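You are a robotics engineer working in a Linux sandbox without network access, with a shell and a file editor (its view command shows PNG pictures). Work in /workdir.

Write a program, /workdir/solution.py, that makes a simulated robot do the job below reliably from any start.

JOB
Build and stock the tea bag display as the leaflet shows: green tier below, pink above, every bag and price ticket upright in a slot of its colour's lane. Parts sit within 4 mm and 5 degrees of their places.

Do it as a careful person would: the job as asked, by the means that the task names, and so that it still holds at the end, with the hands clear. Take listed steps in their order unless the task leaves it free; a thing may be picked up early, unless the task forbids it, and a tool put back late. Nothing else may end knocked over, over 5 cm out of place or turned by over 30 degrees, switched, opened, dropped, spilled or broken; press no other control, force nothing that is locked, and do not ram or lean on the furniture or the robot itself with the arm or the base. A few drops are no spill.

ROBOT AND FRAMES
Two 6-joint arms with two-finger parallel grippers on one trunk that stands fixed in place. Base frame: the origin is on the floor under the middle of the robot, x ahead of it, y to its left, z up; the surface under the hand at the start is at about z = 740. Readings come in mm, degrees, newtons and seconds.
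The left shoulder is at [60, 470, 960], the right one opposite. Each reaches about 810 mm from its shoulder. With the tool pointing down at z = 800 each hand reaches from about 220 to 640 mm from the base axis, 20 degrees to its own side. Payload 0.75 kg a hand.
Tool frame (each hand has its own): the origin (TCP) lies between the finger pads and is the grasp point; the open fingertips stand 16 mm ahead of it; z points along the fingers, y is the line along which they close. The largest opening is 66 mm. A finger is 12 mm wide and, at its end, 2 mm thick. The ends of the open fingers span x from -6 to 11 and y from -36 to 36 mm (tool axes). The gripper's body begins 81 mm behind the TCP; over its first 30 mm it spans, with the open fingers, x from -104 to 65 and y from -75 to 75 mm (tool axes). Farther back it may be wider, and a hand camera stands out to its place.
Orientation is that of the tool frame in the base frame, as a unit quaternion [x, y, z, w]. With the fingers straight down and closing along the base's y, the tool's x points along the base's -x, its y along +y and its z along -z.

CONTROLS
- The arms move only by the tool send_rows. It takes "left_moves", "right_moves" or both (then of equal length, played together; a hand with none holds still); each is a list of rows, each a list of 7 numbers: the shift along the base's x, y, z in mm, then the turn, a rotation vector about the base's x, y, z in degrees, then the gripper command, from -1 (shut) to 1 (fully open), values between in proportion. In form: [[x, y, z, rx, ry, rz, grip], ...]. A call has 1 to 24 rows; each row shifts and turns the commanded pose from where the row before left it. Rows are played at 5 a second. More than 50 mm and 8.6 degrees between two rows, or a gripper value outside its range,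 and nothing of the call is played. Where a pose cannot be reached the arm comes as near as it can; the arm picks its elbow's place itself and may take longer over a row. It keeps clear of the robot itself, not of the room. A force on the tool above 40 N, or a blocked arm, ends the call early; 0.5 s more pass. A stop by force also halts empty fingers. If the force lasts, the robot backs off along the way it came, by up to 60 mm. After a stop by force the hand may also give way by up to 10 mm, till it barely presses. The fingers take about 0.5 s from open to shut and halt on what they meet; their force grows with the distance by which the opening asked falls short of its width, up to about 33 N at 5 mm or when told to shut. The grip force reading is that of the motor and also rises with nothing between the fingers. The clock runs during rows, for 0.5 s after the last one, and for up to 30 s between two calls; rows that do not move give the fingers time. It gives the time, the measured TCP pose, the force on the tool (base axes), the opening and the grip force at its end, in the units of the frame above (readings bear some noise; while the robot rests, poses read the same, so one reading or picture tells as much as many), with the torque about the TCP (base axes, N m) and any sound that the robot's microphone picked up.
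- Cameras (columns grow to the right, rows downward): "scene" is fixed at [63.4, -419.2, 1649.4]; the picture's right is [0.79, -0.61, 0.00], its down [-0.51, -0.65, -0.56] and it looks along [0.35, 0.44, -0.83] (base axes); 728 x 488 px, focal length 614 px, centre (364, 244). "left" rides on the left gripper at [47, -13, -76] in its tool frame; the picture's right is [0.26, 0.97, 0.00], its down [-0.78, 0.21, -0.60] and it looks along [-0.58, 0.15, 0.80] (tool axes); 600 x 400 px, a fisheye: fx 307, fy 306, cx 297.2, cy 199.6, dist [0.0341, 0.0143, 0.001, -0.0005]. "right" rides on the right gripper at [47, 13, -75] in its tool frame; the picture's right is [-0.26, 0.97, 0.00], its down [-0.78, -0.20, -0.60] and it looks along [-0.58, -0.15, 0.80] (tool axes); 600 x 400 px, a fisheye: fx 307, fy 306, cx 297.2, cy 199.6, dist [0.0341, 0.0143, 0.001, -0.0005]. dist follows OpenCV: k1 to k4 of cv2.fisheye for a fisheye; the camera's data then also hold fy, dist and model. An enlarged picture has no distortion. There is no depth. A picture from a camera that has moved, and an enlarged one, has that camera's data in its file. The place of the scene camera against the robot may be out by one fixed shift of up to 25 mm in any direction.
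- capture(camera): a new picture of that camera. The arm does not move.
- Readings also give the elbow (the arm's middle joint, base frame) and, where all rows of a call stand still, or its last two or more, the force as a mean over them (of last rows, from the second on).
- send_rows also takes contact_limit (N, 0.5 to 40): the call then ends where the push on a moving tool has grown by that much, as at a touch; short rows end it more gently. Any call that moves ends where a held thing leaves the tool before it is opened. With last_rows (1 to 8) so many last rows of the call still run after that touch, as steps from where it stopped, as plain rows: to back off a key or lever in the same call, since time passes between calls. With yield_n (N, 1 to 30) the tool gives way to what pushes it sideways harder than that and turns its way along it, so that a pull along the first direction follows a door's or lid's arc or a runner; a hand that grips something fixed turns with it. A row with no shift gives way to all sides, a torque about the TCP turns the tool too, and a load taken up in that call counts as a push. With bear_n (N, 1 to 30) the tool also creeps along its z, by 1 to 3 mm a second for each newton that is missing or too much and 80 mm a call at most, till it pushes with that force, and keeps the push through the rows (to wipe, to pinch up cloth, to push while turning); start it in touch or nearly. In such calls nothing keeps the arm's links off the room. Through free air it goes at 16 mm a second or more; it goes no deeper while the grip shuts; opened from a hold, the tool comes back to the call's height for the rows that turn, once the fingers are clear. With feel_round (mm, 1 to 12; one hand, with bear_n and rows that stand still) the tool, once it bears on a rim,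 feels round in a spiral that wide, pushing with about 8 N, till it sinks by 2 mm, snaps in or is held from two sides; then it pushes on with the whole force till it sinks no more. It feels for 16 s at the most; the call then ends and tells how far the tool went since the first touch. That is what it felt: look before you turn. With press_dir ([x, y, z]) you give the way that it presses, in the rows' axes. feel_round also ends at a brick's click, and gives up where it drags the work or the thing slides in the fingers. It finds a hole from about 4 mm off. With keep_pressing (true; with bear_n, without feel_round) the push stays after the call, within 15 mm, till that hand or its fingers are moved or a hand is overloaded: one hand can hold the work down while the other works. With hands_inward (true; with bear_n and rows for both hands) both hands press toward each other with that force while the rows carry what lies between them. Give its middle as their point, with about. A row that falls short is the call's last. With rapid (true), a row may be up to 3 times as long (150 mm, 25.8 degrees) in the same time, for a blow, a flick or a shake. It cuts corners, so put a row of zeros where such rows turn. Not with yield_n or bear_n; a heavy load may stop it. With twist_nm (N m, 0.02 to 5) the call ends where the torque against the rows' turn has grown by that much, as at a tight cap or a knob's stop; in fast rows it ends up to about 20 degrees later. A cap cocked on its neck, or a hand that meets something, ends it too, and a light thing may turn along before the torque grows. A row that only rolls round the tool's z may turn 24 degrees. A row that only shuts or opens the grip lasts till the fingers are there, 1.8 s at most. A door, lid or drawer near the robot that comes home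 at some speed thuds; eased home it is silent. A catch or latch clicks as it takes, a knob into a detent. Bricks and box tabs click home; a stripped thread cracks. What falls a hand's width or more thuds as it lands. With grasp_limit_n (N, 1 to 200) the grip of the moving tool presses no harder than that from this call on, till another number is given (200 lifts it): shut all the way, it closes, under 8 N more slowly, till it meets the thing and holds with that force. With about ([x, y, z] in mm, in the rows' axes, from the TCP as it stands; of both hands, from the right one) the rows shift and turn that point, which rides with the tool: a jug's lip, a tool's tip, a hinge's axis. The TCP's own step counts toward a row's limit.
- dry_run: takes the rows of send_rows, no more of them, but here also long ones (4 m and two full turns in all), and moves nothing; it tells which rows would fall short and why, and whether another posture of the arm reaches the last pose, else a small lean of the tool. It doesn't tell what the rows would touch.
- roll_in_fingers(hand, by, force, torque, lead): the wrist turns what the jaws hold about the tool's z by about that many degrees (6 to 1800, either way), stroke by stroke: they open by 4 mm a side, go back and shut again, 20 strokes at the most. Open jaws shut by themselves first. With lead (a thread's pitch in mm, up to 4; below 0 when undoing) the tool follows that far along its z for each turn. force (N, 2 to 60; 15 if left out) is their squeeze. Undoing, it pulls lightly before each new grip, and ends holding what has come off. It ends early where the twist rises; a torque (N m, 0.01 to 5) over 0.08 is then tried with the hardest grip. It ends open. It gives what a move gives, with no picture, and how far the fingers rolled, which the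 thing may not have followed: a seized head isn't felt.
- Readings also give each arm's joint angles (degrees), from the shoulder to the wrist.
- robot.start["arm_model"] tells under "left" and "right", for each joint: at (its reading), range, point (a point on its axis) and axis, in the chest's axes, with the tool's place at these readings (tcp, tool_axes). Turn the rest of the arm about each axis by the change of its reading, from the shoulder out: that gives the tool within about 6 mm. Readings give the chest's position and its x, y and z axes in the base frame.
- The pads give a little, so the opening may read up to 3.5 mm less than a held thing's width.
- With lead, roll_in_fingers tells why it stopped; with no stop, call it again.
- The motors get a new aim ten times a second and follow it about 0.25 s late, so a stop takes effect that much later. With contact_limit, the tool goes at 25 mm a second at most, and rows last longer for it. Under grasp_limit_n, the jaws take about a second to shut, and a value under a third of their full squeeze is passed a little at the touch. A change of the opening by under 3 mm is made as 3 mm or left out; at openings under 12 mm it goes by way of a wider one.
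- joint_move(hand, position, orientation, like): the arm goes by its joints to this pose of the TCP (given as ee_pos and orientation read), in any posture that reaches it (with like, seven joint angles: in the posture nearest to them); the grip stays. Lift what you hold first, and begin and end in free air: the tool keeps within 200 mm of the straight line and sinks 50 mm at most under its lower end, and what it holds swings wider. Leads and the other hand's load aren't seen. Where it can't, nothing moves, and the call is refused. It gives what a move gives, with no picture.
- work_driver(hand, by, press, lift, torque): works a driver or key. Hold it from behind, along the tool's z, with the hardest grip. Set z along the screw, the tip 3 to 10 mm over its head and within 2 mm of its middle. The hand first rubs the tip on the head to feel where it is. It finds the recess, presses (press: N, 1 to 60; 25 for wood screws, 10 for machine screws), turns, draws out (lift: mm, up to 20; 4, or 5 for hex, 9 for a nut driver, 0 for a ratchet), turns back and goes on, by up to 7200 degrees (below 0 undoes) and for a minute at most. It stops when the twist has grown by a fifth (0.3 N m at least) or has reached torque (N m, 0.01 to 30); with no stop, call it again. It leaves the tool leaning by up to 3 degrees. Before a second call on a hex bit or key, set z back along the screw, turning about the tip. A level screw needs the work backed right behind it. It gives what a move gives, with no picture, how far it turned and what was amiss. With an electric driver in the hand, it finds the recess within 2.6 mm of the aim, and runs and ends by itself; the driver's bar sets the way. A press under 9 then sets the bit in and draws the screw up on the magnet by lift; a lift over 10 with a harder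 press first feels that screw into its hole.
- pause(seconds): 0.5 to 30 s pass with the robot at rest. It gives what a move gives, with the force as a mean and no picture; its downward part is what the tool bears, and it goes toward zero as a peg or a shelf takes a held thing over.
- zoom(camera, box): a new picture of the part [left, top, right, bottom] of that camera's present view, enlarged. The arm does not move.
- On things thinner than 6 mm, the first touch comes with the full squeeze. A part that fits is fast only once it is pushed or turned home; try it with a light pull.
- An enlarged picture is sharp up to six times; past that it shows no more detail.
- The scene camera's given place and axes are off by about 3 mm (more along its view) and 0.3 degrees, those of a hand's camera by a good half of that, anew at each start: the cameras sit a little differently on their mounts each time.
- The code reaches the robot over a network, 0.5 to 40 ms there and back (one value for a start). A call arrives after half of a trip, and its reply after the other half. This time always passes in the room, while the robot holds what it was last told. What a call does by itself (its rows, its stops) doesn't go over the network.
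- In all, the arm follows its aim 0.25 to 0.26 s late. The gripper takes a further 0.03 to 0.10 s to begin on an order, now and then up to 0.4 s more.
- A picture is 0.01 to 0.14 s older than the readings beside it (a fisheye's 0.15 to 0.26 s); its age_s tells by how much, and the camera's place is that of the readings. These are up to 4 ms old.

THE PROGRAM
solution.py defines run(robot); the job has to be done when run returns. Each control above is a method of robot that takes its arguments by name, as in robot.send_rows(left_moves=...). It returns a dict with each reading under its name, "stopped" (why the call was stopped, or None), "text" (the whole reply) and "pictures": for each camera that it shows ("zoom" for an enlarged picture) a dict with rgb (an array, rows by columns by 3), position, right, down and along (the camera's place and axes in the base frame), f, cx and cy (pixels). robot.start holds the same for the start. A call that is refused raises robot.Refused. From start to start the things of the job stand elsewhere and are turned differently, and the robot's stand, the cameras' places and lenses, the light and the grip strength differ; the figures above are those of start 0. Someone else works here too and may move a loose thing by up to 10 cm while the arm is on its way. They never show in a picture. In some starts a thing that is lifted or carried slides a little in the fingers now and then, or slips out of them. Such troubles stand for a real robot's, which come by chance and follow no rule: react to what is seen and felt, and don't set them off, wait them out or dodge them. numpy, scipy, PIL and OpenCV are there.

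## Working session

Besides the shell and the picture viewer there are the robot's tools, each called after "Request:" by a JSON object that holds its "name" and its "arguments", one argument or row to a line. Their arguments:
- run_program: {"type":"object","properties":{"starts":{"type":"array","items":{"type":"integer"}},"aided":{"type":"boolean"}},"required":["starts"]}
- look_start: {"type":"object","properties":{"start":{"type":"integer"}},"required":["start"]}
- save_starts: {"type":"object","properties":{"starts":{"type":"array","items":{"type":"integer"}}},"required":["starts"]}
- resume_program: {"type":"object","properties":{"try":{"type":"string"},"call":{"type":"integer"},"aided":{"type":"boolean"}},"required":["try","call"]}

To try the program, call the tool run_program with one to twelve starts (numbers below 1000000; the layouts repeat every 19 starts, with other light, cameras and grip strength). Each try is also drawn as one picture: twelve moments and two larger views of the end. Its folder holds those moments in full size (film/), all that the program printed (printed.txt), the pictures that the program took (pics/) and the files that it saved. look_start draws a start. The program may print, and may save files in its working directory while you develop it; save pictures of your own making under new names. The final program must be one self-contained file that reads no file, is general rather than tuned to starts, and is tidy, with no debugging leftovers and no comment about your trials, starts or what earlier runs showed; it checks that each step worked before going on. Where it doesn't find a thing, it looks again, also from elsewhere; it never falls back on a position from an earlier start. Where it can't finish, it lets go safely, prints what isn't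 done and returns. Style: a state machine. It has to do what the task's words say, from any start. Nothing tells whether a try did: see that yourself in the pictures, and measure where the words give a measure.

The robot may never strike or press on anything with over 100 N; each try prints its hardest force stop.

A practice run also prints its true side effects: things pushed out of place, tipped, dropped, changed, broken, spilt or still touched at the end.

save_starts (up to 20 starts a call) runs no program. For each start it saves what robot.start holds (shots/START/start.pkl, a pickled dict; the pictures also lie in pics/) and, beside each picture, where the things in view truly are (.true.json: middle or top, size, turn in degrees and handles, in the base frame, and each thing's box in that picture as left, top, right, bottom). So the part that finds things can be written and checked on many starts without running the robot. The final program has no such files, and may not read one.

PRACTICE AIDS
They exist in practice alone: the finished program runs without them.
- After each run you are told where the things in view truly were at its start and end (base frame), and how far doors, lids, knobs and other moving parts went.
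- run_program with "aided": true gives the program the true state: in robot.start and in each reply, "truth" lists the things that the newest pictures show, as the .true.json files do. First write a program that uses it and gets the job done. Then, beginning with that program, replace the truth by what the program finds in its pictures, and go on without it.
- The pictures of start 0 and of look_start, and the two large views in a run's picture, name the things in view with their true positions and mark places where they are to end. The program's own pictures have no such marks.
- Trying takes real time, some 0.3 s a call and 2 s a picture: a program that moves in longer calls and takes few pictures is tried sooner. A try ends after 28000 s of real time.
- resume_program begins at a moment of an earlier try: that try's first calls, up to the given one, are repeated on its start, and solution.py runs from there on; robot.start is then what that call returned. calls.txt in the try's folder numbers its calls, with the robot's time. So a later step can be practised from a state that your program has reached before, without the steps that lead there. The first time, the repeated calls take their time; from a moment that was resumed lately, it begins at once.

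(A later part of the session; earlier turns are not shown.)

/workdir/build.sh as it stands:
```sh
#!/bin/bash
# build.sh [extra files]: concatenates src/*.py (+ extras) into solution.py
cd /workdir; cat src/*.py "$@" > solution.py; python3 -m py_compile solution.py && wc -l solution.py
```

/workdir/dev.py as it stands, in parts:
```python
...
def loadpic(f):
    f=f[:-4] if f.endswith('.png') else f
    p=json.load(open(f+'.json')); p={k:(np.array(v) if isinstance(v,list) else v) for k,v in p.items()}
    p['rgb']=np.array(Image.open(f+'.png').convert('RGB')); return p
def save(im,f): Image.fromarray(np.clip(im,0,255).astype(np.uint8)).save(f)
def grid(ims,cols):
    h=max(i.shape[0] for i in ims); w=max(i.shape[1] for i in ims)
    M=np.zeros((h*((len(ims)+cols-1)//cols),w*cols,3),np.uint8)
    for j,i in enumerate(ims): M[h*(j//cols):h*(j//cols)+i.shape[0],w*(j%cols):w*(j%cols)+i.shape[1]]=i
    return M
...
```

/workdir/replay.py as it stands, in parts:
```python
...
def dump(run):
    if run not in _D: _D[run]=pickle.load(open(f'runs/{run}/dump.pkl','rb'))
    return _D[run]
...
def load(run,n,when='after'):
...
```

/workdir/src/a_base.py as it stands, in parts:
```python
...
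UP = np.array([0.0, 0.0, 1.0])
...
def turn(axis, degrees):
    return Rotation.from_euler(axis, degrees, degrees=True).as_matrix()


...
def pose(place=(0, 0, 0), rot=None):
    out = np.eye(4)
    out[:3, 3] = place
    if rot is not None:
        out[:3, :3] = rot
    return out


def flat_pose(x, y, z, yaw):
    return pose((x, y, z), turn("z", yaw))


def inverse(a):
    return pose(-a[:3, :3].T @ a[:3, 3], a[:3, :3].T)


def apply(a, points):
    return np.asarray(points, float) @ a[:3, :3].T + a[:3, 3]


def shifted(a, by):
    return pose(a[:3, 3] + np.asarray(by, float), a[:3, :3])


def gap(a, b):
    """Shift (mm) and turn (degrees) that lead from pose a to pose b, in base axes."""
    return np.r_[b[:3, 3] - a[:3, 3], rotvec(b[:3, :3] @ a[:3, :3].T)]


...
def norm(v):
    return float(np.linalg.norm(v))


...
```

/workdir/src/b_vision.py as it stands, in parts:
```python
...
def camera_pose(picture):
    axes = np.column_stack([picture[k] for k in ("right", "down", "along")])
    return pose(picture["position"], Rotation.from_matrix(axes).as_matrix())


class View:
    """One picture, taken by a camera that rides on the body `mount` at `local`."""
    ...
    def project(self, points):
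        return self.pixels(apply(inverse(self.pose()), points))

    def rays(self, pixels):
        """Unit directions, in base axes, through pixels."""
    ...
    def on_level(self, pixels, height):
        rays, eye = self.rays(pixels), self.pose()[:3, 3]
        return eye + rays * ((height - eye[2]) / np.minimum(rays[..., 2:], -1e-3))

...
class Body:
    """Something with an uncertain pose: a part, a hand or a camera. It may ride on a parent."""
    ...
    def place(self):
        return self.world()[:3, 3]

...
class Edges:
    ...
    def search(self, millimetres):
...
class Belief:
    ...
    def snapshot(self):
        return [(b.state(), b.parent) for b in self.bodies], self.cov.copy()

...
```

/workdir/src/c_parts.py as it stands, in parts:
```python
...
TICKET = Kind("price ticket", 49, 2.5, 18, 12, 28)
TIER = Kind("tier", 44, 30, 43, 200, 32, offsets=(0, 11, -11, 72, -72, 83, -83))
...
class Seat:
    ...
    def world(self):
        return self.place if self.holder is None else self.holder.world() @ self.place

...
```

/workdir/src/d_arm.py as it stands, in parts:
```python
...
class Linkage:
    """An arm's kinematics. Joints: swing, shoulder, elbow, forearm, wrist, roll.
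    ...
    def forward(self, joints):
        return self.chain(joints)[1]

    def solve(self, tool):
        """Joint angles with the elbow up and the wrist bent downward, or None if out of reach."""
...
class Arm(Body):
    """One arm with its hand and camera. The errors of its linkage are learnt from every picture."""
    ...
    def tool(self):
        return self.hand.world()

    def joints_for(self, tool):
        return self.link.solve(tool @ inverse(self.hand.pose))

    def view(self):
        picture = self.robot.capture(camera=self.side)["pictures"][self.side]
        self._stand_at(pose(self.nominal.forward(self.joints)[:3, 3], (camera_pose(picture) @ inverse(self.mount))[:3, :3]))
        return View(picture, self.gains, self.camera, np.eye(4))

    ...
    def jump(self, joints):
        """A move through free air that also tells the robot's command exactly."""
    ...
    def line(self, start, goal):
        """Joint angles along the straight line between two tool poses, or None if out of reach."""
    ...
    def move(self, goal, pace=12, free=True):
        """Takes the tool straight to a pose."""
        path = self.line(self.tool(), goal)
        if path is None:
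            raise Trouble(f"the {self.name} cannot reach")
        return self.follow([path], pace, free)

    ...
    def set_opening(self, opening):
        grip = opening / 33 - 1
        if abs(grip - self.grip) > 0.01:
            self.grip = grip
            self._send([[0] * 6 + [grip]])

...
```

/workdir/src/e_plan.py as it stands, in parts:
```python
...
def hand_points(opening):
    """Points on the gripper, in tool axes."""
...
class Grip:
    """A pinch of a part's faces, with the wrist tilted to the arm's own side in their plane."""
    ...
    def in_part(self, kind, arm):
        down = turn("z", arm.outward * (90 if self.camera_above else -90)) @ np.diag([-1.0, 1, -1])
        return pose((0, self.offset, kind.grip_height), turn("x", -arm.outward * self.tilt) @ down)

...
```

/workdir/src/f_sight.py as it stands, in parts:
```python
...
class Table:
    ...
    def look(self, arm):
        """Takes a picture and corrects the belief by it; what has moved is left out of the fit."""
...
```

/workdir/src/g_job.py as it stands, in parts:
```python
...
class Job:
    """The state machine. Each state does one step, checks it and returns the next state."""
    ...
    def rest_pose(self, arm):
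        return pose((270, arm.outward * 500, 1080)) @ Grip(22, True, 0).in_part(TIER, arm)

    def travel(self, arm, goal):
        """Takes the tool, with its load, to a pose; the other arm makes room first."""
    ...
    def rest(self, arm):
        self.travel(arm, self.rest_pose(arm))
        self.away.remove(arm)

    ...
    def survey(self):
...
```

```bash
cd /workdir && cat > brief.py <<'E'
import sys,re
L=open(f'runs/{sys.argv[1]}/log.txt').read().split('\n'); out=[]; st=''
for l in L:
    if l.startswith('TASK'):
        m=re.match(r'TASK (\w)\w+ (.*) from .* to \[(.*)\] Grip\(tilt=(\d+), camera_above=(\w)\w+, offset=(-?\d+).*cost (\S+)',l); out.append(f'\n{m[1]} {m[2].replace(" tea bag","")} t{m[4]}{"" if m[5]=="T" else "v"}{"" if m[6]=="0" else " o"+m[6]}:')
    elif re.match(r'  \w',l): st=l.split()[0]; out.append(' '+st[:2].upper() if st in('grasp','align','insert') else ' *'+l.strip() if st not in('lift','carry','release','verify','survey') else '')
    elif l.startswith('   move') and st in('grasp','align'): out.append('.')
    elif l.startswith('   move') and st=='insert': out.append(re.sub(r'\s+',' ',' '+re.search(r'off (\[\s*\S+\s+\S+\s+\S+)',l)[1]+']').replace('[ ','['))
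    elif l.startswith('   opening'): out.append(' '+l.split()[1])
    elif l.startswith('   look') and st=='verify': out.append(' V'+l.split()[1]+re.sub(r'\s+',' ',l[l.index('part')+4:l.index(']',l.index('seat'))+1]).replace('[ ','['))
    elif l.startswith('   REPLY') or l.startswith('!') or 'Trouble' in l: out.append('\n    '+l.strip()[:200])
    elif l.startswith('real'): out.append('\n'+l)
print(''.join(out))
E
python3 brief.py 013_start0; ./py t_lag.py 013_start0
```

```text
r pink tier t34 o-11: GR.... 29.9
l green tier t28: GR..... 29.9 AL.... IN [0.9 -1.2 3.3] V15 [194 225] seat [0.6 -1.2 0. 0. 0. 0.1] AL........ IN [0.3 0.6 4.6] V18 [164 223] seat [-0.1 0.5 0. 0. 0. -0.2]
r red t34: V19 [37 50] seat [-0.6 -0.1 -0. 0. -0.2 0.1] GR.. 7.5 AL.... IN [0.8 1. 4.4] [2.6 0.4 6.9] V22 [29 34] seat [2.4 0.2 0.2 -0.1 1.1 -0.1]
r yellow t15: V23 [36 40] seat [0.2 -0.3 0.1 0.1 0. -0.1] GR... 7.5 AL.... IN [1.2 1.4 2.] [2.2 2.3 6.8] V26 [24 38] seat [1.6 1. -0.3 -0.4 0.9 -0.4]
l blue t22: V27 [33 37] seat [-0.3 0.1 0. -0. -0.1 -0. ] GR. 7.5 AL.... IN [0.7 -0.4 1.4] [1.4 -1.1 5.8] V30 [30 35] seat [-1.1 -0. 0.2 0. -0.3 -0.3]
l blue t15: V31 [24 40] seat [-0.1 0.1 0. -0. -0.1 0. ] GR.... 7.5 AL.... IN [1. 1.5 -0.7] [2.1 -1.4 5.3] V34 [42 48] seat [0.5 -1.1 0.1 0.4 0. 0.8]
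r red t22: V35 [40 42] seat [0.8 -0.3 0.1 0.1 0.2 -0.1] GR. 7.5 AL.... IN [-2.5 -1.8 -3.2] [1.5 0.7 7.3] V38 [41 51] seat [1.5 0.5 0.2 -0.2 0.8 0.9]
r yellow t15: V39 [38 42] seat [0.9 -0.2 0. 0. 0.2 -0. ] GR.... 7.8 AL.. IN [0.1 -0.5 2.1] [1.2 1.1 6.8] V42 [46 51] seat [0.8 0.5 0.5 -0.2 -0.1 0.1]
r post t50: V43 [19 19] seat [0.5 0. -0. -0.1 0.2 0. ] GR. 17.7 AL.... IN [0.4 0.4 0.9] [1.3 1.9 6.7] V46 [19 19] seat [0.6 0.6 -0. -0.2 0.2 -0. ]
r post t22: V47 [20 21] seat [0.5 0.2 -0. -0.1 0.2 -0. ] GR. 18.7 AL.. IN [0.3 -0.9 0.5] [2.1 0. 5.7] V51 [16 17] seat [-1.5 0.4 -0.1 -0.2 -0.6 0. ]
r post t34: V52 [24 24] seat [0.8 -0.2 -0. 0. 0.3 0. ] GR.. 17.7 AL....... IN [-0.6 0.9 0.9] [0.4 3.5 7.7] V56 [28 31] seat [1. -1.2 -0. 0.5 0.4 0. ]
r post t22: V57 [4 20] seat [0.8 0.3 -0.1 -0.1 0.4 0. ] GR... 18.7 AL... IN [-0.4 1.2 -2.5] [1.1 2. 6.] V60 [14 21] seat [-0.4 -0.4 -0.2 0.1 -0.2 -0. ]
l pink tier t28: V61 [212 272] seat [-0.8 0.5 -0. 0. 0. -0.2] GR. 29.9 AL.... IN [-0.3 -0.1 0.9] [-0.4 -0.9 3.8] V64 [230 311] seat [-0.1 -0.4 -0.3 0.1 0.1 -0.1]
l red t15: V65 [38 39] seat [-0.5 0.1 0. -0. -0.2 0. ] GR. 7.8 AL. IN [-1.4 -2. 1.6] [3.3 -2.3 6.1] V68 [22 35] seat [0.5 -0.4 -0.1 0.2 0.4 -0.7]
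l yellow t22: V69 [36 36] seat [0.5 0.1 0. -0. 0.1 0. ] GR... 7.5 AL. IN [0.1 0.1 0.9] [0.1 -1.8 5.6] V72 [30 35] seat [-0.9 -0. 0.2 0. -0.5 -0. ]
r blue t22: V73 [50 50] seat [0.5 -0.1 0.1 0. 0.1 -0. ] GR... 7.5 AL.. IN [0.2 -0.2 -2.1] [0.7 2.5 6.] V76 [33 35] seat [0. 0.3 0.3 -0.1 0.3 0.8]
r blue t15: V77 [35 40] seat [1. -0.2 0.1 0.1 0.3 -0. ] GR. 7.5 AL.... IN [-0.1 -0.1 -2.1] [1.6 2.7 6.4] V80 [50 51] seat [1.3 0. 0.2 -0. 0.9 0.2]
l yellow t15: V81 [47 51] seat [-0.9 0. 0.1 -0. -0.4 0. ] GR... 7.5 AL.... IN [0.4 -0.7 -0.9] [2.8 -0.9 7.5] V84 [41 50] seat [0.9 -0.4 0.3 0.2 0. -0.2]
l red t15: V85 [19 46] seat [0.7 0.2 0. -0. 0.1 0.1] GR... 7.5 AL.. IN [0.4 0.3 -0.3] [1.5 -1.1 5.7] V89 [50 52] seat [-0.1 0.9 0.1 -0.4 0.2 -0.8]
l blue price ticket t0: *File "solution.py", line 1575, in run *File "solution.py", line 1292, in run *File "solution.py", line 1567, in g *File "solution.py", line 1427, in approach
    raise Trouble(f"the {part} or its place is out of reach")
    <run_path>.Trouble: the blue price ticket or its place is out of reach
real 604.6153011322021 cpu 47.213312218
big 56 err sd [0.19 0.42 0.52 0.21 0.29 0.35]
  j 0 n 56 play,sag,load [ 0.35 -0.06] res 0.23
  j 1 n 56 play,sag,load [ 0.47 -1.02 -0.36] res 0.32
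  j 2 n 55 play,sag,load [ 0.4  -0.2  -0.43] res 0.47
  j 3 n 55 play,sag,load [ 0.13 -0.35  0.08] res 0.19
  j 4 n 56 play,sag,load [ 0.15 -0.56 -0.21] res 0.32
  j 5 n 56 play,sag,load [0.33 1.04 0.03] res 0.31
mid 58 err sd [0.11 0.33 0.39 0.19 0.28 0.31]
  j 1 n 57 play,sag,load [ 0.72 -1.19 -0.43] res 0.26
  j 2 n 55 play,sag,load [ 0.26 -0.33 -0.58] res 0.4
  j 3 n 54 play,sag,load [ 0.07 -0.01  0.39] res 0.2
  j 4 n 58 play,sag,load [-0.02 -0.    0.  ] res 0.28
  j 5 n 57 play,sag,load [ 0.22 -0.15 -0.25] res 0.33
small 94 err sd [0.1  0.27 0.45 0.2  0.32 0.27]
  j 0 n 27 play,sag,load [ 0.34 -0.  ] res 0.14
  j 1 n 60 play,sag,load [ 0.83 -1.33 -0.18] res 0.38
  j 2 n 71 play,sag,load [ 0.51 -0.15 -0.27] res 0.56
  j 3 n 52 play,sag,load [ 0.09 -0.22 -0.01] res 0.19
  j 4 n 71 play,sag,load [ 0.19 -0.94  0.19] res 0.35
  j 5 n 54 play,sag,load [0.37 1.9  0.11] res 0.36
```

View /workdir/runs/013_start0/film.png

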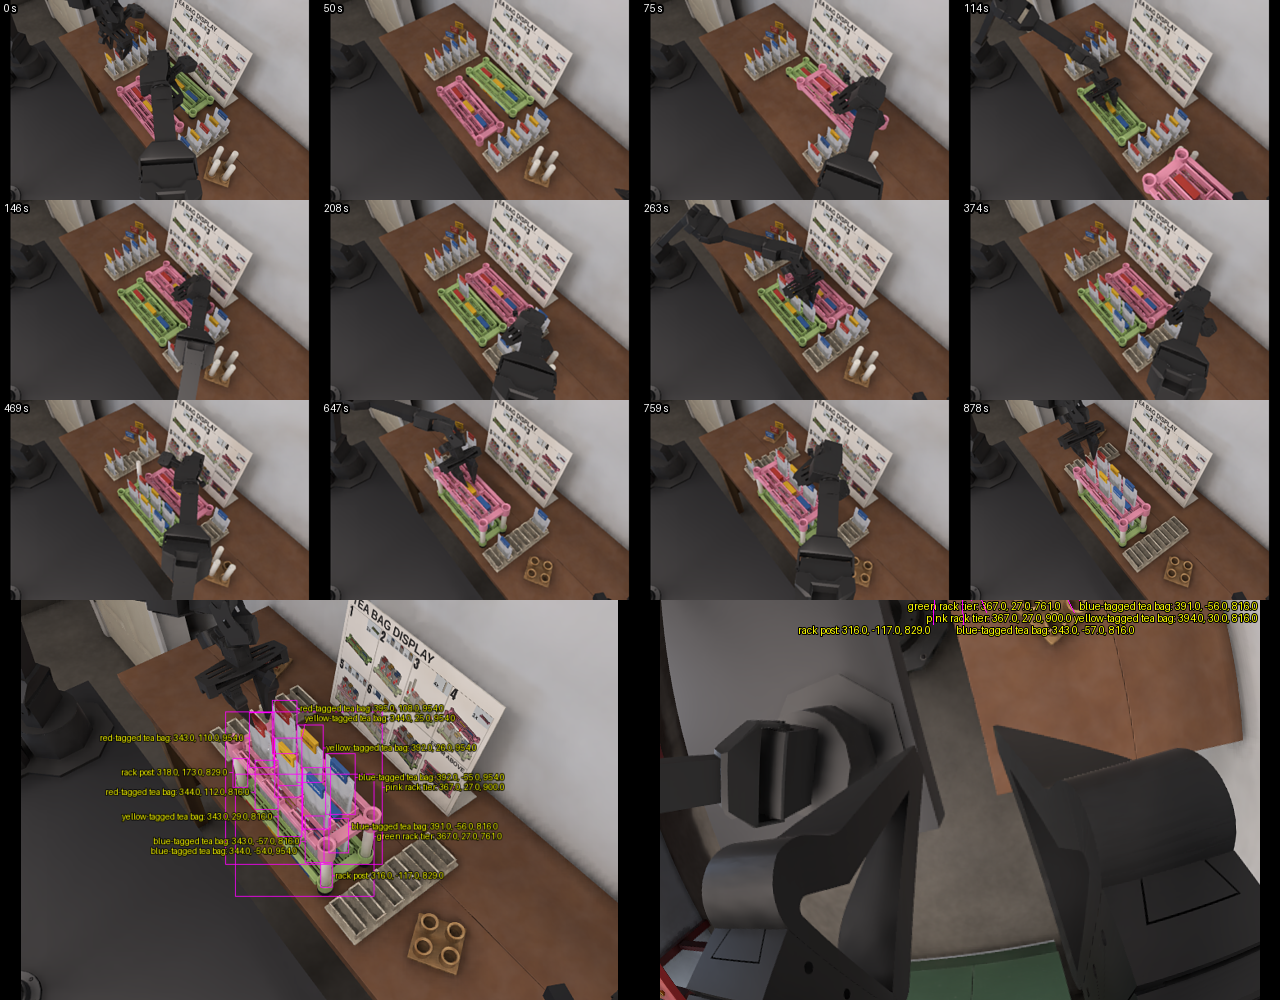

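```bash
cd /workdir && cat > /tmp/t.py <<'E'
from replay import *
D=dump('013_start0'); st=D['start']
np.set_printoptions(precision=2,formatter={'float':lambda x:f'{x:5.2f}'})
prev={}
for m in D['moves'][75:118]:
    p=prev.get(m['side']); prev[m['side']]=m; L=Linkage(st,m['side'])
    if p is None: continue
    k=[1,2,4]
    print(m['side'][0],'F' if m['free'] else 'c',(m['load'] or ' ')[0],'q',m['q'][k].round(),'want',np.clip(m['goal']-m['q0'],-9.99,9.99)[k],'dcmd',np.clip(m['cmd']-p['cmd'],-9.99,9.99)[k],'err',(m['q']-m['goal'])[k],'cmd-q',(m['cmd']-m['q'])[k],'off',gap(L.forward(m['goal']),L.forward(m['q']))[:3])
E
./py /tmp/t.py
```

```text
l F t q [49.00 48.00 66.00] want [-0.34 -0.07 -0.03] dcmd [-0.28 -0.96  0.00] err [-0.02 -0.56  0.38] cmd-q [-2.27 -0.46 -0.57] off [ 1.02 -0.37  3.09]
l F t q [49.00 49.00 65.00] want [ 0.03  0.53 -0.35] dcmd [-0.00  0.88  0.02] err [-0.25  0.28 -0.12] cmd-q [-2.05 -0.38 -0.07] off [-0.68  0.04  1.05]
l c t q [50.00 50.00 63.00] want [ 0.90  1.19 -1.92] dcmd [ 2.30  1.28 -1.99] err [ 0.09 -0.44  0.28] cmd-q [-0.74  0.14 -0.42] off [ 0.69 -0.41  1.41]
l c t q [50.00 51.00 61.00] want [ 0.79  1.77 -2.40] dcmd [ 0.87  1.34 -2.12] err [-0.33 -0.34  0.12] cmd-q [-0.32  0.05 -0.26] off [ 1.45 -1.15  5.73]
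l F   q [49.00 49.00 66.00] want [-1.47 -3.39  4.69] dcmd [-3.39 -4.35  5.26] err [-0.42  1.00 -0.48] cmd-q [-1.85 -1.67  0.37] off [-0.84  1.54 -1.12]
l F   q [18.00 104.00 56.00] want [-9.99  9.99 -9.65] dcmd [-9.99  9.99 -9.99] err [ 0.06 -0.17  0.14] cmd-q [-0.30 -0.04 -0.21] off [ 0.17 -0.41  0.17]
l F   q [21.00 106.00 51.00] want [ 3.16  2.11 -5.14] dcmd [ 3.21  2.06 -4.98] err [-0.13 -0.02  0.23] cmd-q [-0.16 -0.04 -0.35] off [ 0.40  1.58  1.13]
l F   q [21.00 106.00 51.00] want [ 0.14  0.01 -0.22] dcmd [ 0.11  0.00 -0.08] err [ 0.07  0.30 -0.10] cmd-q [-0.26 -0.35 -0.11] off [-1.19  1.73 -1.85]
l F   q [21.00 106.00 52.00] want [-0.07 -0.30  0.10] dcmd [-1.33 -0.85  0.37] err [-0.21  0.13  0.33] cmd-q [-1.31 -1.02 -0.17] off [-1.79  0.15  0.75]
l F   q [21.00 106.00 52.00] want [ 0.21 -0.13 -0.33] dcmd [ 1.27 -0.09 -0.33] err [ 0.11 -0.39  0.28] cmd-q [-0.36 -0.60 -0.45] off [ 1.01 -0.63  0.75]
l F t q [18.00 104.00 56.00] want [-3.33 -1.94  5.00] dcmd [-4.33 -2.06  5.13] err [ 0.09  0.13 -0.04] cmd-q [-1.45 -0.88  0.07] off [-0.51  1.09 -1.37]
l F t q [46.00 51.00 70.00] want [ 9.99 -9.99  9.99] dcmd [ 9.99 -9.99  9.99] err [ 0.09 -0.46  0.13] cmd-q [-0.81 -0.46 -0.47] off [ 1.31 -0.79  1.68]
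l F t q [46.00 53.00 68.00] want [ 0.20  1.26 -1.17] dcmd [ 0.21  1.58 -1.11] err [-0.39  0.51 -0.62] cmd-q [-0.41 -0.67  0.23] off [ 0.47 -0.25  1.37]
l F t q [46.00 53.00 69.00] want [ 0.38 -0.51  0.63] dcmd [ 0.31 -0.44  0.39] err [ 0.03  0.23 -0.16] cmd-q [-0.52 -0.83  0.15] off [-1.63 -0.45 -1.38]
l F t q [46.00 53.00 69.00] want [-0.03 -0.23  0.17] dcmd [ 0.00 -0.16  0.07] err [ 0.24  0.20 -0.11] cmd-q [-0.73 -0.96  0.16] off [-1.32  0.15 -3.52]
l F t q [46.00 53.00 69.00] want [-0.24 -0.20  0.11] dcmd [-1.33 -0.14  0.05] err [-0.08  0.37 -0.37] cmd-q [-1.74 -1.27  0.47] off [ 0.28  0.35 -1.04]
l c t q [47.00 55.00 66.00] want [ 0.74  1.11 -1.74] dcmd [ 1.96  1.87 -2.39] err [-0.24  0.58 -0.41] cmd-q [-0.28 -1.09  0.22] off [ 1.03  1.48 -0.71]
l c t q [48.00 55.00 65.00] want [ 1.09  0.80 -1.80] dcmd [ 0.86  1.39 -2.21] err [-0.18 -0.62  0.26] cmd-q [-0.33  0.11 -0.45] off [ 2.09 -1.40  5.27]
l F   q [47.00 51.00 70.00] want [-1.57 -3.24  4.76] dcmd [-2.59 -4.57  5.43] err [ 0.59 -0.22  0.21] cmd-q [-2.34 -0.94  0.04] off [-0.91  0.15 -5.00]
l F   q [-23.00 103.00 109.00] want [-9.99  9.99  9.99] dcmd [-9.99  9.99  9.99] err [-0.32 -0.67  0.44] cmd-q [-1.02  0.42 -0.17] off [-0.60 -1.07  4.52]
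r F   q [27.00 96.00 51.00] want [ 2.96  1.52 -4.66] dcmd [ 2.94  2.16 -4.65] err [-0.04  0.14 -0.03] cmd-q [-0.50 -0.16 -0.25] off [-0.62  0.10 -0.15]
r F t q [24.00 95.00 55.00] want [-3.19 -1.67  4.38] dcmd [-4.39 -1.92  4.34] err [ 0.10  0.18 -0.04] cmd-q [-1.83 -0.69 -0.13] off [-0.92 -0.80 -1.93]
r F t q [55.00 35.00 72.00] want [ 9.99 -9.99  9.99] dcmd [ 9.99 -9.99  9.99] err [ 0.18 -0.64  0.37] cmd-q [-1.05 -0.07 -0.59] off [-1.52  1.48  1.48]
r F t q [55.00 36.00 72.00] want [-0.36  1.85 -1.43] dcmd [-1.46  1.63 -1.14] err [ 0.30 -1.42  0.67] cmd-q [-2.46  1.20 -1.03] off [ 3.89  0.38  4.80]
r F t q [55.00 37.00 71.00] want [-0.30  1.43 -0.69] dcmd [-0.24  0.36 -0.21] err [ 0.14 -0.48 -0.01] cmd-q [-2.54  0.61 -0.54] off [ 1.20  1.06  1.55]
r F t q [55.00 37.00 71.00] want [-0.14  0.49  0.00] dcmd [-0.11  0.34 -0.00] err [ 0.19 -0.51  0.13] cmd-q [-2.70  0.97 -0.67] off [ 1.31  0.45  0.78]
r F t q [55.00 38.00 70.00] want [-0.19  0.51 -0.13] dcmd [-0.15  0.21 -0.01] err [-0.22  0.75 -0.49] cmd-q [-2.45 -0.08 -0.06] off [-0.29 -0.65 -1.91]
r c t q [55.00 39.00 69.00] want [ 0.58  1.22 -1.81] dcmd [ 2.02  1.62 -2.10] err [ 0.02  0.42  0.35] cmd-q [-1.03 -0.09 -0.70] off [-2.57 -1.71 -3.11]
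r c t q [55.00 40.00 67.00] want [ 0.61  1.35 -2.71] dcmd [ 0.63  1.77 -2.35] err [-0.42 -0.46  0.38] cmd-q [-0.58  0.79 -0.73] off [ 1.44  0.60  7.27]
r F   q [55.00 36.00 72.00] want [-1.02 -4.15  5.06] dcmd [-1.99 -5.56  6.06] err [-0.05 -0.32  0.07] cmd-q [-2.45 -0.04 -0.44] off [ 0.83  0.64  2.63]
r F   q [33.00 79.00 65.00] want [-9.99  9.99 -7.05] dcmd [-9.99  9.99 -7.00] err [-0.28  0.72 -0.20] cmd-q [-0.51 -0.35 -0.09] off [-2.25 -1.74 -1.46]
r F   q [35.00 81.00 60.00] want [ 2.89  1.47 -4.37] dcmd [ 2.75  2.00 -4.68] err [-0.22  0.49 -0.26] cmd-q [-0.34 -0.45  0.06] off [-0.68 -1.67 -0.52]
r F   q [35.00 81.00 60.00] want [ 0.23 -0.52  0.28] dcmd [ 0.19 -0.33 -0.11] err [-0.06  0.67 -0.63] cmd-q [-0.33 -0.94  0.30] off [-1.44 -0.57 -2.77]
r F   q [36.00 81.00 60.00] want [ 0.06 -0.67  0.64] dcmd [ 0.05 -0.35  0.20] err [ 0.15  0.30 -0.22] cmd-q [-0.48 -0.92  0.09] off [-1.15 -0.58 -2.87]
r F   q [35.00 80.00 61.00] want [-0.15 -0.30  0.22] dcmd [-1.89 -0.21  0.09] err [-0.22 -0.09  0.21] cmd-q [-2.01 -0.73 -0.25] off [ 0.55 -0.28  2.52]
r F t q [32.00 78.00 65.00] want [-2.56 -2.06  4.45] dcmd [-2.69 -2.22  4.36] err [-0.08 -0.12  0.04] cmd-q [-1.98 -0.67 -0.17] off [ 0.97 -0.90  1.00]
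r F t q [39.00 63.00 67.00] want [ 6.19 -9.99  1.34] dcmd [ 7.57 -9.99  1.27] err [ 0.46 -1.09  0.67] cmd-q [-1.00  0.74 -0.80] off [ 1.69  1.46  1.31]
r F t q [39.00 64.00 66.00] want [-0.01  1.28 -1.12] dcmd [ 0.00  0.52 -0.64] err [ 0.06 -0.15 -0.22] cmd-q [-1.05  0.15 -0.12] off [ 1.28  0.68  0.21]
r F t q [39.00 65.00 66.00] want [-0.06  0.16  0.20] dcmd [-1.09  0.12  0.14] err [-0.04  0.10 -0.02] cmd-q [-2.05  0.00 -0.16] off [ 0.08 -0.43 -0.19]
r c t q [40.00 66.00 64.00] want [ 0.88  1.13 -2.03] dcmd [ 2.01  1.17 -2.12] err [-0.31  0.18 -0.01] cmd-q [-0.60 -0.14 -0.24] off [ 0.08 -0.52  2.04]
r c t q [40.00 66.00 62.00] want [ 1.35  1.01 -2.21] dcmd [ 1.04  1.19 -2.21] err [-0.44 -0.49  0.48] cmd-q [-0.47  0.54 -0.73] off [ 1.15  0.99  6.78]
```

```bash
cd /workdir && cat > exp3.py <<'E'

import pickle
def run(robot):
    job=Job(robot); arm=job.arms[1]; log=[]; L=arm.nominal; rng=np.random.default_rng(0)
    for a in job.arms: a.jump(a.joints_for(job.rest_pose(a)))
    T=pose((390,110,860))@Grip(34,True,0).in_part(TIER,arm); arm.jump(L.solve(shifted(T,UP*60))); arm.jump(L.solve(T))
    Arm.LEARNING=Arm.LEARNING*0
    for tag in ('rows','joint','rows2','joint2'):
        for i in range(24):
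            G=shifted(T,rng.uniform(-1,1,3)*((3,3,12) if len(tag)<6 and tag!='rows2' else (1.5,1.5,1))); q0=arm.joints; q=L.solve(G)
            if tag[0]=='r': arm.move(G)
            else: arm.jump(q)
            log.append(dict(tag=tag,q0=q0,goal=q,q=arm.joints,cmd=L.solve(arm.command),sides=arm.sides.copy(),off=gap(G,L.forward(arm.joints))))
    pickle.dump(log,open('log.pkl','wb'))
E
./build.sh exp3.py
cat > /tmp/t.py <<'E'
from replay import *
log=pickle.load(open(sorted(glob.glob('runs/*/log.pkl'))[-1],'rb'))
np.set_printoptions(precision=2,formatter={'float':lambda x:f'{x:5.2f}'})
for tag in ('rows','joint','rows2','joint2'):
    E=[e for e in log if e['tag']==tag]; lag=np.array([e['cmd']-e['q'] for e in E]); sd=np.array([e['sides'] for e in E]); off=np.array([e['off'] for e in E])
    c=[np.linalg.lstsq(np.column_stack([sd[:,j],np.ones(len(E))]),lag[:,j],rcond=None)[0] for j in range(6)]; c=np.array(c); res=lag-sd*c[:,0]-c[:,1]
    print(tag,'play',c[:,0],'mid',c[:,1],'\n   res',res.std(0),'off',off.mean(0)[:3],off.std(0))
E
```

```text
1518 solution.py
```

Request:
{"name": "run_program", "arguments": {
  "starts": [0]
}}

```text
start 0: the program ran to its end; ended at 132 s after 100 calls; force stops 0; side effects: none; picture: runs/014_start0/film.png
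truly, at the start (base frame, mm): green rack tier middle [539.0, 53.0, 761.0], turned -88.0 degrees; pink rack tier middle [365.0, 39.0, 761.0], turned -91.0 degrees; yellow-tagged tea bag middle [355.0, 312.0, 799.0], turned -90.0 degrees; red-tagged tea bag middle [401.0, 312.0, 799.0], turned -90.0 degrees; blue-tagged tea bag middle [447.0, 312.0, 799.0], turned -90.0 degrees; blue-tagged tea bag middle [493.0, 312.0, 799.0], turned -90.0 degrees; yellow-tagged tea bag middle [539.0, 312.0, 799.0], turned -90.0 degrees; red-tagged tea bag middle [585.0, 312.0, 799.0], turned -90.0 degrees; red-tagged tea bag middle [310.0, -192.0, 799.0], turned -91.0 degrees; blue-tagged tea bag middle [356.0, -193.0, 799.0], turned -91.0 degrees; yellow-tagged tea bag middle [402.0, -193.0, 799.0], turned -91.0 degrees; red-tagged tea bag middle [448.0, -194.0, 799.0], turned -91.0 degrees; yellow-tagged tea bag middle [494.0, -195.0, 799.0], turned -91.0 degrees; blue-tagged tea bag middle [540.0, -195.0, 799.0], turned -91.0 degrees; rack post middle [378.0, -319.0, 815.0], turned -58.0 degrees; rack post middle [418.0, -294.0, 815.0], turned -58.0 degrees
truly, at the end (base frame, mm): green rack tier middle [539.0, 53.0, 761.0], turned -88.0 degrees; pink rack tier middle [365.0, 39.0, 761.0], turned -91.0 degrees; yellow-tagged tea bag middle [355.0, 312.0, 799.0], turned -90.0 degrees; red-tagged tea bag middle [401.0, 312.0, 799.0], turned -90.0 degrees; blue-tagged tea bag middle [447.0, 312.0, 799.0], turned -90.0 degrees; blue-tagged tea bag middle [493.0, 312.0, 799.0], turned -90.0 degrees; yellow-tagged tea bag middle [539.0, 312.0, 799.0], turned -90.0 degrees; red-tagged tea bag middle [585.0, 312.0, 799.0], turned -90.0 degrees; red-tagged tea bag middle [310.0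, -192.0, 799.0], turned -91.0 degrees; blue-tagged tea bag middle [356.0, -193.0, 799.0], turned -91.0 degrees; yellow-tagged tea bag middle [402.0, -193.0, 799.0], turned -91.0 degrees; red-tagged tea bag middle [448.0, -194.0, 799.0], turned -91.0 degrees; yellow-tagged tea bag middle [494.0, -195.0, 799.0], turned -91.0 degrees; blue-tagged tea bag middle [540.0, -195.0, 799.0], turned -91.0 degrees; rack post middle [378.0, -319.0, 815.0], turned -58.0 degrees; rack post middle [418.0, -294.0, 815.0], turned -58.0 degrees
```

```bash
cd /workdir && ./py /tmp/t.py
```

```text
rows play [ 0.26  0.84  0.21  0.02  0.03  0.18] mid [-0.03 -1.45 -0.77  0.25 -0.04 -0.04] 
   res [ 0.07  0.23  0.43  0.15  0.39  0.17] off [-0.03 -0.08 -0.04] [ 0.97  0.74  2.60  0.31  0.25  0.14]
joint play [ 0.25  0.88  0.36  0.09  0.00  0.23] mid [ 0.01 -1.55 -0.57  0.13 -0.20 -0.01] 
   res [ 0.05  0.21  0.37  0.16  0.32  0.21] off [-0.01  0.04 -0.08] [ 0.55  0.43  3.03  0.27  0.20  0.13]
rows2 play [ 0.26  0.76  0.21  0.02  0.05  0.18] mid [ 0.04 -1.36 -0.78  0.07 -0.12  0.15] 
   res [ 0.04  0.21  0.46  0.17  0.36  0.23] off [-0.01 -0.29  0.59] [ 0.92  0.70  2.85  0.20  0.28  0.16]
joint2 play [ 0.29  0.81  0.44  0.08  0.10  0.25] mid [-0.01 -1.50 -0.58  0.16 -0.16  0.04] 
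   res [ 0.06  0.17  0.41  0.17  0.33  0.22] off [-0.11 -0.01 -0.40] [ 0.64  0.38  2.37  0.19  0.16  0.15]
```

```bash
cd /workdir && cat > exp3.py <<'E'

import pickle
def run(robot):
    job=Job(robot); l,r=job.arms; t=job.table; out={}
    job.survey()
    out['state']=(t.belief.snapshot(),[a.joints for a in job.arms])
    def shot(arm,name,point,half):
        t.look(arm); v=t.view; u=v.project(point); d=norm(point-v.pose()[:3,3]); h=max(half*v.focal[0]/d,30)
        z=robot.zoom(camera=arm.side,box=[int(max(u[0]-h,0)),int(max(u[1]-h,0)),int(min(u[0]+h,600)),int(min(u[1]+h,400))])['pictures']['zoom']
        pic=robot.capture(camera=arm.side)['pictures'][arm.side]
        out[name]=dict(z=z,pic=pic,cam=v.pose(),tool=[a.tool() for a in job.arms],things={i:b.world() for i,b in enumerate(t.belief.bodies)})
    stand=t.stores[3]; tk=stand.seats[0].part
    # tickets from the front, camera-below flip
    job.travel(l,pose(tk.place()+(-95,-20,80),turn('z',15)@turn('y',-18)@np.diag([-1.,1,-1]))); shot(l,'ticket front',tk.place()+UP*20,55)
    job.travel(l,shifted(stand.seats[1].part.world(),UP*105)@Grip(32,True,0).in_part(TICKET,l)@pose((0,0,0))); shot(l,'ticket top',stand.place()+UP*20,65)
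    job.travel(l,shifted(stand.seats[0].part.world(),UP*35)@Grip(34,True,0).in_part(TICKET,l)); shot(l,'ticket above',tk.place()+UP*20,45)
    s=t.pink.seats[-2].world()
    job.travel(l,shifted(s,UP*15)@Grip(34,True,0).in_part(TICKET,l)); shot(l,'slot',s[:3,3]+UP*10,45)
    # fingers of the right hand seen by the left camera
    job.rest(l); r.set_opening(0)
    r.jump(r.joints_for(pose((400,-10,1000),turn('z',-90)@np.diag([-1.,1,-1]))))
    l.jump(l.joints_for(pose((400,150,1020),turn('x',-50)@turn('z',-90)@np.diag([-1.,1,-1]))))
    v=l.view(); pic=robot.capture(camera='left')['pictures']['left']; out['fingers']=dict(pic=pic,cam=v.pose(),tool=[a.tool() for a in job.arms])
    pickle.dump(out,open('log.pkl','wb'))
E
./build.sh exp3.py
```

```text
1528 solution.py
```

Request:
{"name": "run_program", "arguments": {
  "starts": [0]
}}

```text
start 0: the program crashed; ended at 82 s after 45 calls; force stops 0; side effects: none; picture: runs/015_start0/film.png
truly, at the start (base frame, mm): green rack tier middle [539.0, 53.0, 761.0], turned -88.0 degrees; pink rack tier middle [365.0, 39.0, 761.0], turned -91.0 degrees; yellow-tagged tea bag middle [355.0, 312.0, 799.0], turned -90.0 degrees; red-tagged tea bag middle [401.0, 312.0, 799.0], turned -90.0 degrees; blue-tagged tea bag middle [447.0, 312.0, 799.0], turned -90.0 degrees; blue-tagged tea bag middle [493.0, 312.0, 799.0], turned -90.0 degrees; yellow-tagged tea bag middle [539.0, 312.0, 799.0], turned -90.0 degrees; red-tagged tea bag middle [585.0, 312.0, 799.0], turned -90.0 degrees; red-tagged tea bag middle [310.0, -192.0, 799.0], turned -91.0 degrees; blue-tagged tea bag middle [356.0, -193.0, 799.0], turned -91.0 degrees; yellow-tagged tea bag middle [402.0, -193.0, 799.0], turned -91.0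 degrees; red-tagged tea bag middle [448.0, -194.0, 799.0], turned -91.0 degrees; yellow-tagged tea bag middle [494.0, -195.0, 799.0], turned -91.0 degrees; blue-tagged tea bag middle [540.0, -195.0, 799.0], turned -91.0 degrees; rack post middle [378.0, -319.0, 815.0], turned -58.0 degrees; rack post middle [418.0, -294.0, 815.0], turned -58.0 degrees
truly, at the end (base frame, mm): green rack tier middle [539.0, 53.0, 761.0], turned -88.0 degrees; pink rack tier middle [365.0, 39.0, 761.0], turned -91.0 degrees; yellow-tagged tea bag middle [355.0, 312.0, 799.0], turned -90.0 degrees; red-tagged tea bag middle [401.0, 312.0, 799.0], turned -90.0 degrees; blue-tagged tea bag middle [447.0, 312.0, 799.0], turned -90.0 degrees; blue-tagged tea bag middle [493.0, 312.0, 799.0], turned -90.0 degrees; yellow-tagged tea bag middle [539.0, 312.0, 799.0], turned -90.0 degrees; red-tagged tea bag middle [585.0, 312.0, 799.0], turned -90.0 degrees; red-tagged tea bag middle [310.0, -192.0, 799.0], turned -91.0 degrees; blue-tagged tea bag middle [356.0, -193.0, 799.0], turned -91.0 degrees; yellow-tagged tea bag middle [402.0, -193.0, 799.0], turned -91.0 degrees; red-tagged tea bag middle [448.0, -194.0, 799.0], turned -91.0 degrees; yellow-tagged tea bag middle [494.0, -195.0, 799.0], turned -91.0 degrees; blue-tagged tea bag middle [540.0, -195.0, 799.0], turned -91.0 degrees; rack post middle [378.0, -319.0, 815.0], turned -58.0 degrees; rack post middle [418.0, -294.0, 815.0], turned -58.0 degrees
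Traceback (most recent call last):
  File "solution.py", line 1525, in run
    r.jump(r.joints_for(pose((400,-10,1000),turn('z',-90)@np.diag([-1.,1,-1]))))
    ~~~~~~^^^^^^^^^^^^^^^^^^^^^^^^^^^^^^^^^^^^^^^^^^^^^^^^^^^^^^^^^^^^^^^^^^^^^^
  File "solution.py", line 885, in jump
    sides = np.where(joints == self.joints, self.sides, np.sign(joints - self.joints))
                                                                ~~~~~~~^~~~~~~~~~~~~
TypeError: unsupported operand type(s) for -: 'NoneType' and 'float'
```

```bash
cd /workdir && cat > /tmp/t.py <<'E'
from replay import *
out=pickle.load(open(sorted(glob.glob('runs/*/log.pkl'))[-1],'rb'))
ims=[np.clip(out[k]['z']['rgb']*1.4,0,255).astype(np.uint8) for k in out if k not in('state','fingers')]+[np.clip(out['fingers']['pic']['rgb']*2.,0,255).astype(np.uint8)]
save(cv2.resize(grid(ims,3),None,fx=.8,fy=.8,interpolation=cv2.INTER_AREA),'/tmp/m.png')
E
./py /tmp/t.py
```

```text
Traceback (most recent call last):
  File "/tmp/t.py", line 3, in <module>
    ims=[np.clip(out[k]['z']['rgb']*1.4,0,255).astype(np.uint8) for k in out if k not in('state','fingers')]+[np.clip(out['fingers']['pic']['rgb']*2.,0,255).astype(np.uint8)]
                 ~~~^^^
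TypeError: list indices must be integers or slices, not dict
```

View /tmp/m.png

```text
The path /tmp/m.png does not exist. Please provide a valid path.
```

```bash
cd /workdir && ls runs/015_start0/pics/*.png | tail -12 | xargs -n1 basename | tr '\n' ' '; cat > /tmp/t.py <<'E'
from dev import *
fs=sorted(glob.glob('runs/015_start0/pics/*.png'))[-12:]
ims=[np.clip(loadpic(f)['rgb']*1.5,0,255).astype(np.uint8) for f in fs[1::3]]
save(grid(ims,2),'/tmp/m.png')
E
./py /tmp/t.py
```

```text
033_left.png 034_zoom.png 035_left.png 039_left.png 040_zoom.png 041_left.png 043_left.png 044_zoom.png 045_left.png 049_left.png 050_zoom.png 051_left.png 
```

View /tmp/m.png

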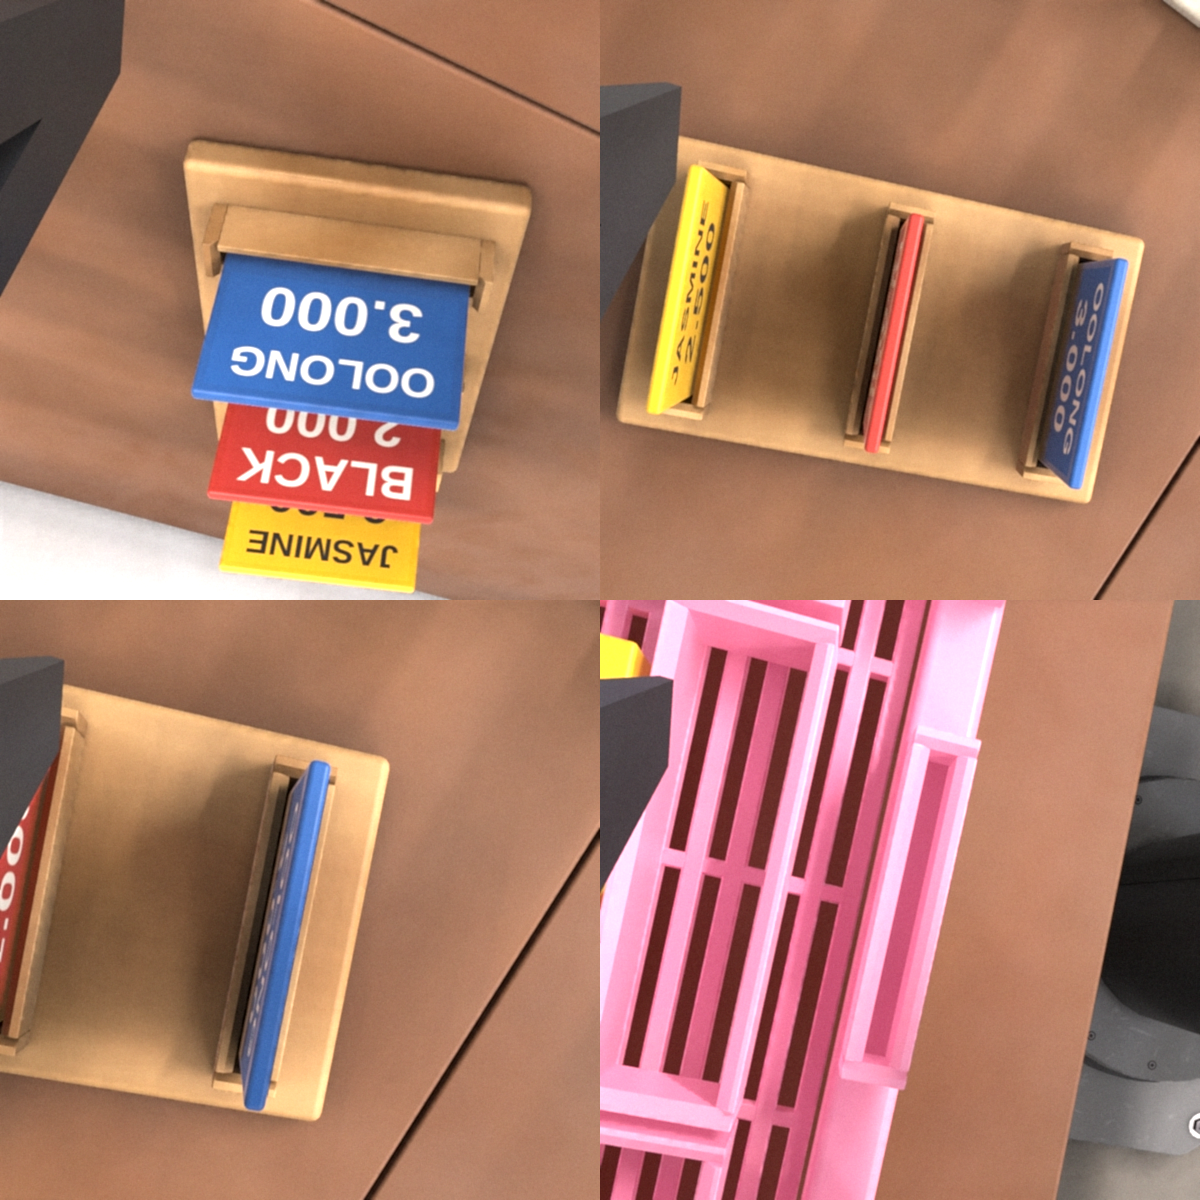

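```bash
cd /workdir && cat > /tmp/t.py <<'E'
from replay import *
job,arm,_=load('013_start0',88); arm=job.arms[0]
fs=sorted(glob.glob('runs/015_start0/pics/*.png'))[-12:]; V=[]
for f,z in zip(fs[0::3],fs[1::3]):
    p,pz=loadpic(f),loadpic(z); arm.joints=arm.nominal.solve(shifted(camera_pose(p)@inverse(arm.mount),(1,.3,.3))); arm.pose=arm.link.forward(arm.joints); arm.hand.pose=np.eye(4)
    m=Body('m',None,arm.camera.world()); V.append(View(pz,arm.gains,m,inverse(camera_pose(p))@camera_pose(pz)))
def tri(*px):
    A=np.zeros((3,3)); b=np.zeros(3); R=[]
    for v,p in zip(V,px):
        if p is None: continue
        r=v.rays(p); P=np.eye(3)-np.outer(r,r); A+=P; b+=P@v.pose()[:3,3]; R.append((P,v.pose()[:3,3]))
    x=np.linalg.solve(A,b); print(x,[round(norm(P@(x-e)),2) for P,e in R]); return x
a=tri((192,395),(521,261),(320,164)); b=tri((459,425),(476,487),(254,508)); print('top width',norm(a-b))
c=tri((188,158),(543,240),(388,160)); d=tri((531,203),(489,501),(320,518)); print('base width',norm(c-d))
e=tri((205,246),(512,249),(337,171)); f=tri((495,283),(463,482),(275,495)); print('slot',norm(e-f))
for z in (746,748,750): print(z,norm(np.subtract(*V[1].on_level([(543,240),(489,501)],z))),norm(np.subtract(*V[2].on_level([(388,160),(320,518)],z))),norm(np.subtract(*V[0].on_level([(188,158),(531,203)],z))))
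for z in (785,788,791,794): print(z,norm(np.subtract(*V[1].on_level([(521,261),(476,487)],z))),norm(np.subtract(*V[2].on_level([(320,164),(254,508)],z))),norm(np.subtract(*V[0].on_level([(192,395),(459,425)],z))),'thick',norm(np.subtract(*V[2].on_level([(281,340),(297,343)],z))))
P=lambda px,z:apply(inverse(flat_pose(367,36,740,-1)),V[3].on_level(px,z))
print('pink slot top',P([(317,137),(381,147),(305,488),(240,477)],780),'floor',P([(328,163),(348,167),(287,458),(268,455)],769))
E
./py /tmp/t.py
```

```text
[560.71 427.89 789.08] [1.15, 0.72, 0.8]
[541.97 473.17 788.34] [1.54, 0.77, 0.83]
top width 49.01094668822128
[550.02 412.92 745.85] [1.97, 1.18, 0.99]
[523.95 476.06 745.16] [1.62, 0.88, 0.97]
base width 68.31880237700884
[557.58 421.91 758.69] [1.8, 1.51, 0.89]
[535.87 475.12 757.97] [2.05, 1.21, 1.29]
slot 57.46912661664074
746 68.5367643963733 68.05834409977979 67.74418696103632
748 67.97666758397494 67.27046176445188 66.742681893785
750 67.41657077157673 66.48257942912387 65.74117682653366
785 49.72563798701164 50.10150873721125 51.47928340451768 thick 2.327856336781668
788 49.00053434200259 48.97784336672798 49.8753135945988 thick 2.275647698378808
791 48.275430696993496 47.85417799624485 48.27134378467992 thick 2.2234390599758638
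794 47.550327051984404 46.73051262576173 46.667373974761034 thick 2.1712304215730036
pink slot top [[-50.02 -22.78  40.  ]
 [-60.25 -23.71  40.  ]
 [-59.84  31.93  40.  ]
 [-49.34  32.1   40.  ]] floor [[-53.43 -21.26  29.  ]
 [-56.9  -21.41  29.  ]
 [-57.13  29.35  29.  ]
 [-53.84  29.46  29.  ]]
```

```bash
cd /workdir && cat > exp3.py <<'E'

import pickle
def run(robot):
    job=Job(robot); l,r=job.arms; out=[]
    for a in job.arms: a.jump(a.joints_for(job.rest_pose(a)))
    r.set_opening(0)
    r.jump(r.joints_for(pose((330,-90,930))@Grip(0,True,0).in_part(TIER,r)))
    l.jump(l.joints_for(pose((330,40,960))@Grip(50,False,0).in_part(TIER,l)))
    pic=robot.capture(camera='left')['pictures']['left']; out.append(dict(pic=pic,tool=[a.tool() for a in job.arms]))
    r.jump(r.joints_for(pose((330,-90,930),np.diag([-1.,1,-1]))))
    pic=robot.capture(camera='left')['pictures']['left']; out.append(dict(pic=pic,tool=[a.tool() for a in job.arms]))
    pickle.dump(out,open('log.pkl','wb'))
E
./build.sh exp3.py; cat > /tmp/t.py <<'E'
from replay import *
out=pickle.load(open(sorted(glob.glob('runs/*/log.pkl'))[-1],'rb')); job,_,_=load('013_start0',88); l,r=job.arms; ims=[]
for o,axis in zip(out,(1,0)):
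    for a,T in zip(job.arms,o['tool']): a.joints=a.nominal.solve(T); a.pose=a.link.forward(a.joints); a.hand.pose=np.eye(4)
    v=View(o['pic'],np.ones(3,np.float32),l.camera,np.eye(4)); k=4
    u,w=np.meshgrid(np.arange(-90,90,1/k),np.arange(-130,30,1/k)); P=np.zeros(u.shape+(3,)); P[...,axis]=u; P[...,2]=w
    at=v.project(apply(r.tool(),P)).astype(np.float32); im=cv2.remap(o['pic']['rgb'],at[...,0],at[...,1],cv2.INTER_CUBIC); im=(np.clip(im/140.,0,1)**.7*255).astype(np.uint8)
    for z in range(-120,30,20): cv2.line(im,(0,(z+130)*k),(720,(z+130)*k),(0,200,0)); cv2.putText(im,str(z),(2,(z+130)*k-2),0,.4,(255,0,0))
    for y in range(-80,90,20): cv2.line(im,((y+90)*k,0),((y+90)*k,640),(0,200,0)); cv2.putText(im,str(y),((y+90)*k+2,635),0,.4,(255,0,0))
    for p in hand_points(0): cv2.circle(im,(int((p[axis]+90)*k),int((p[2]+130)*k)),2,(255,0,0),-1)
    ims.append(im)
save(grid(ims,2),'/tmp/m.png')
E
```

```text
1516 solution.py
```

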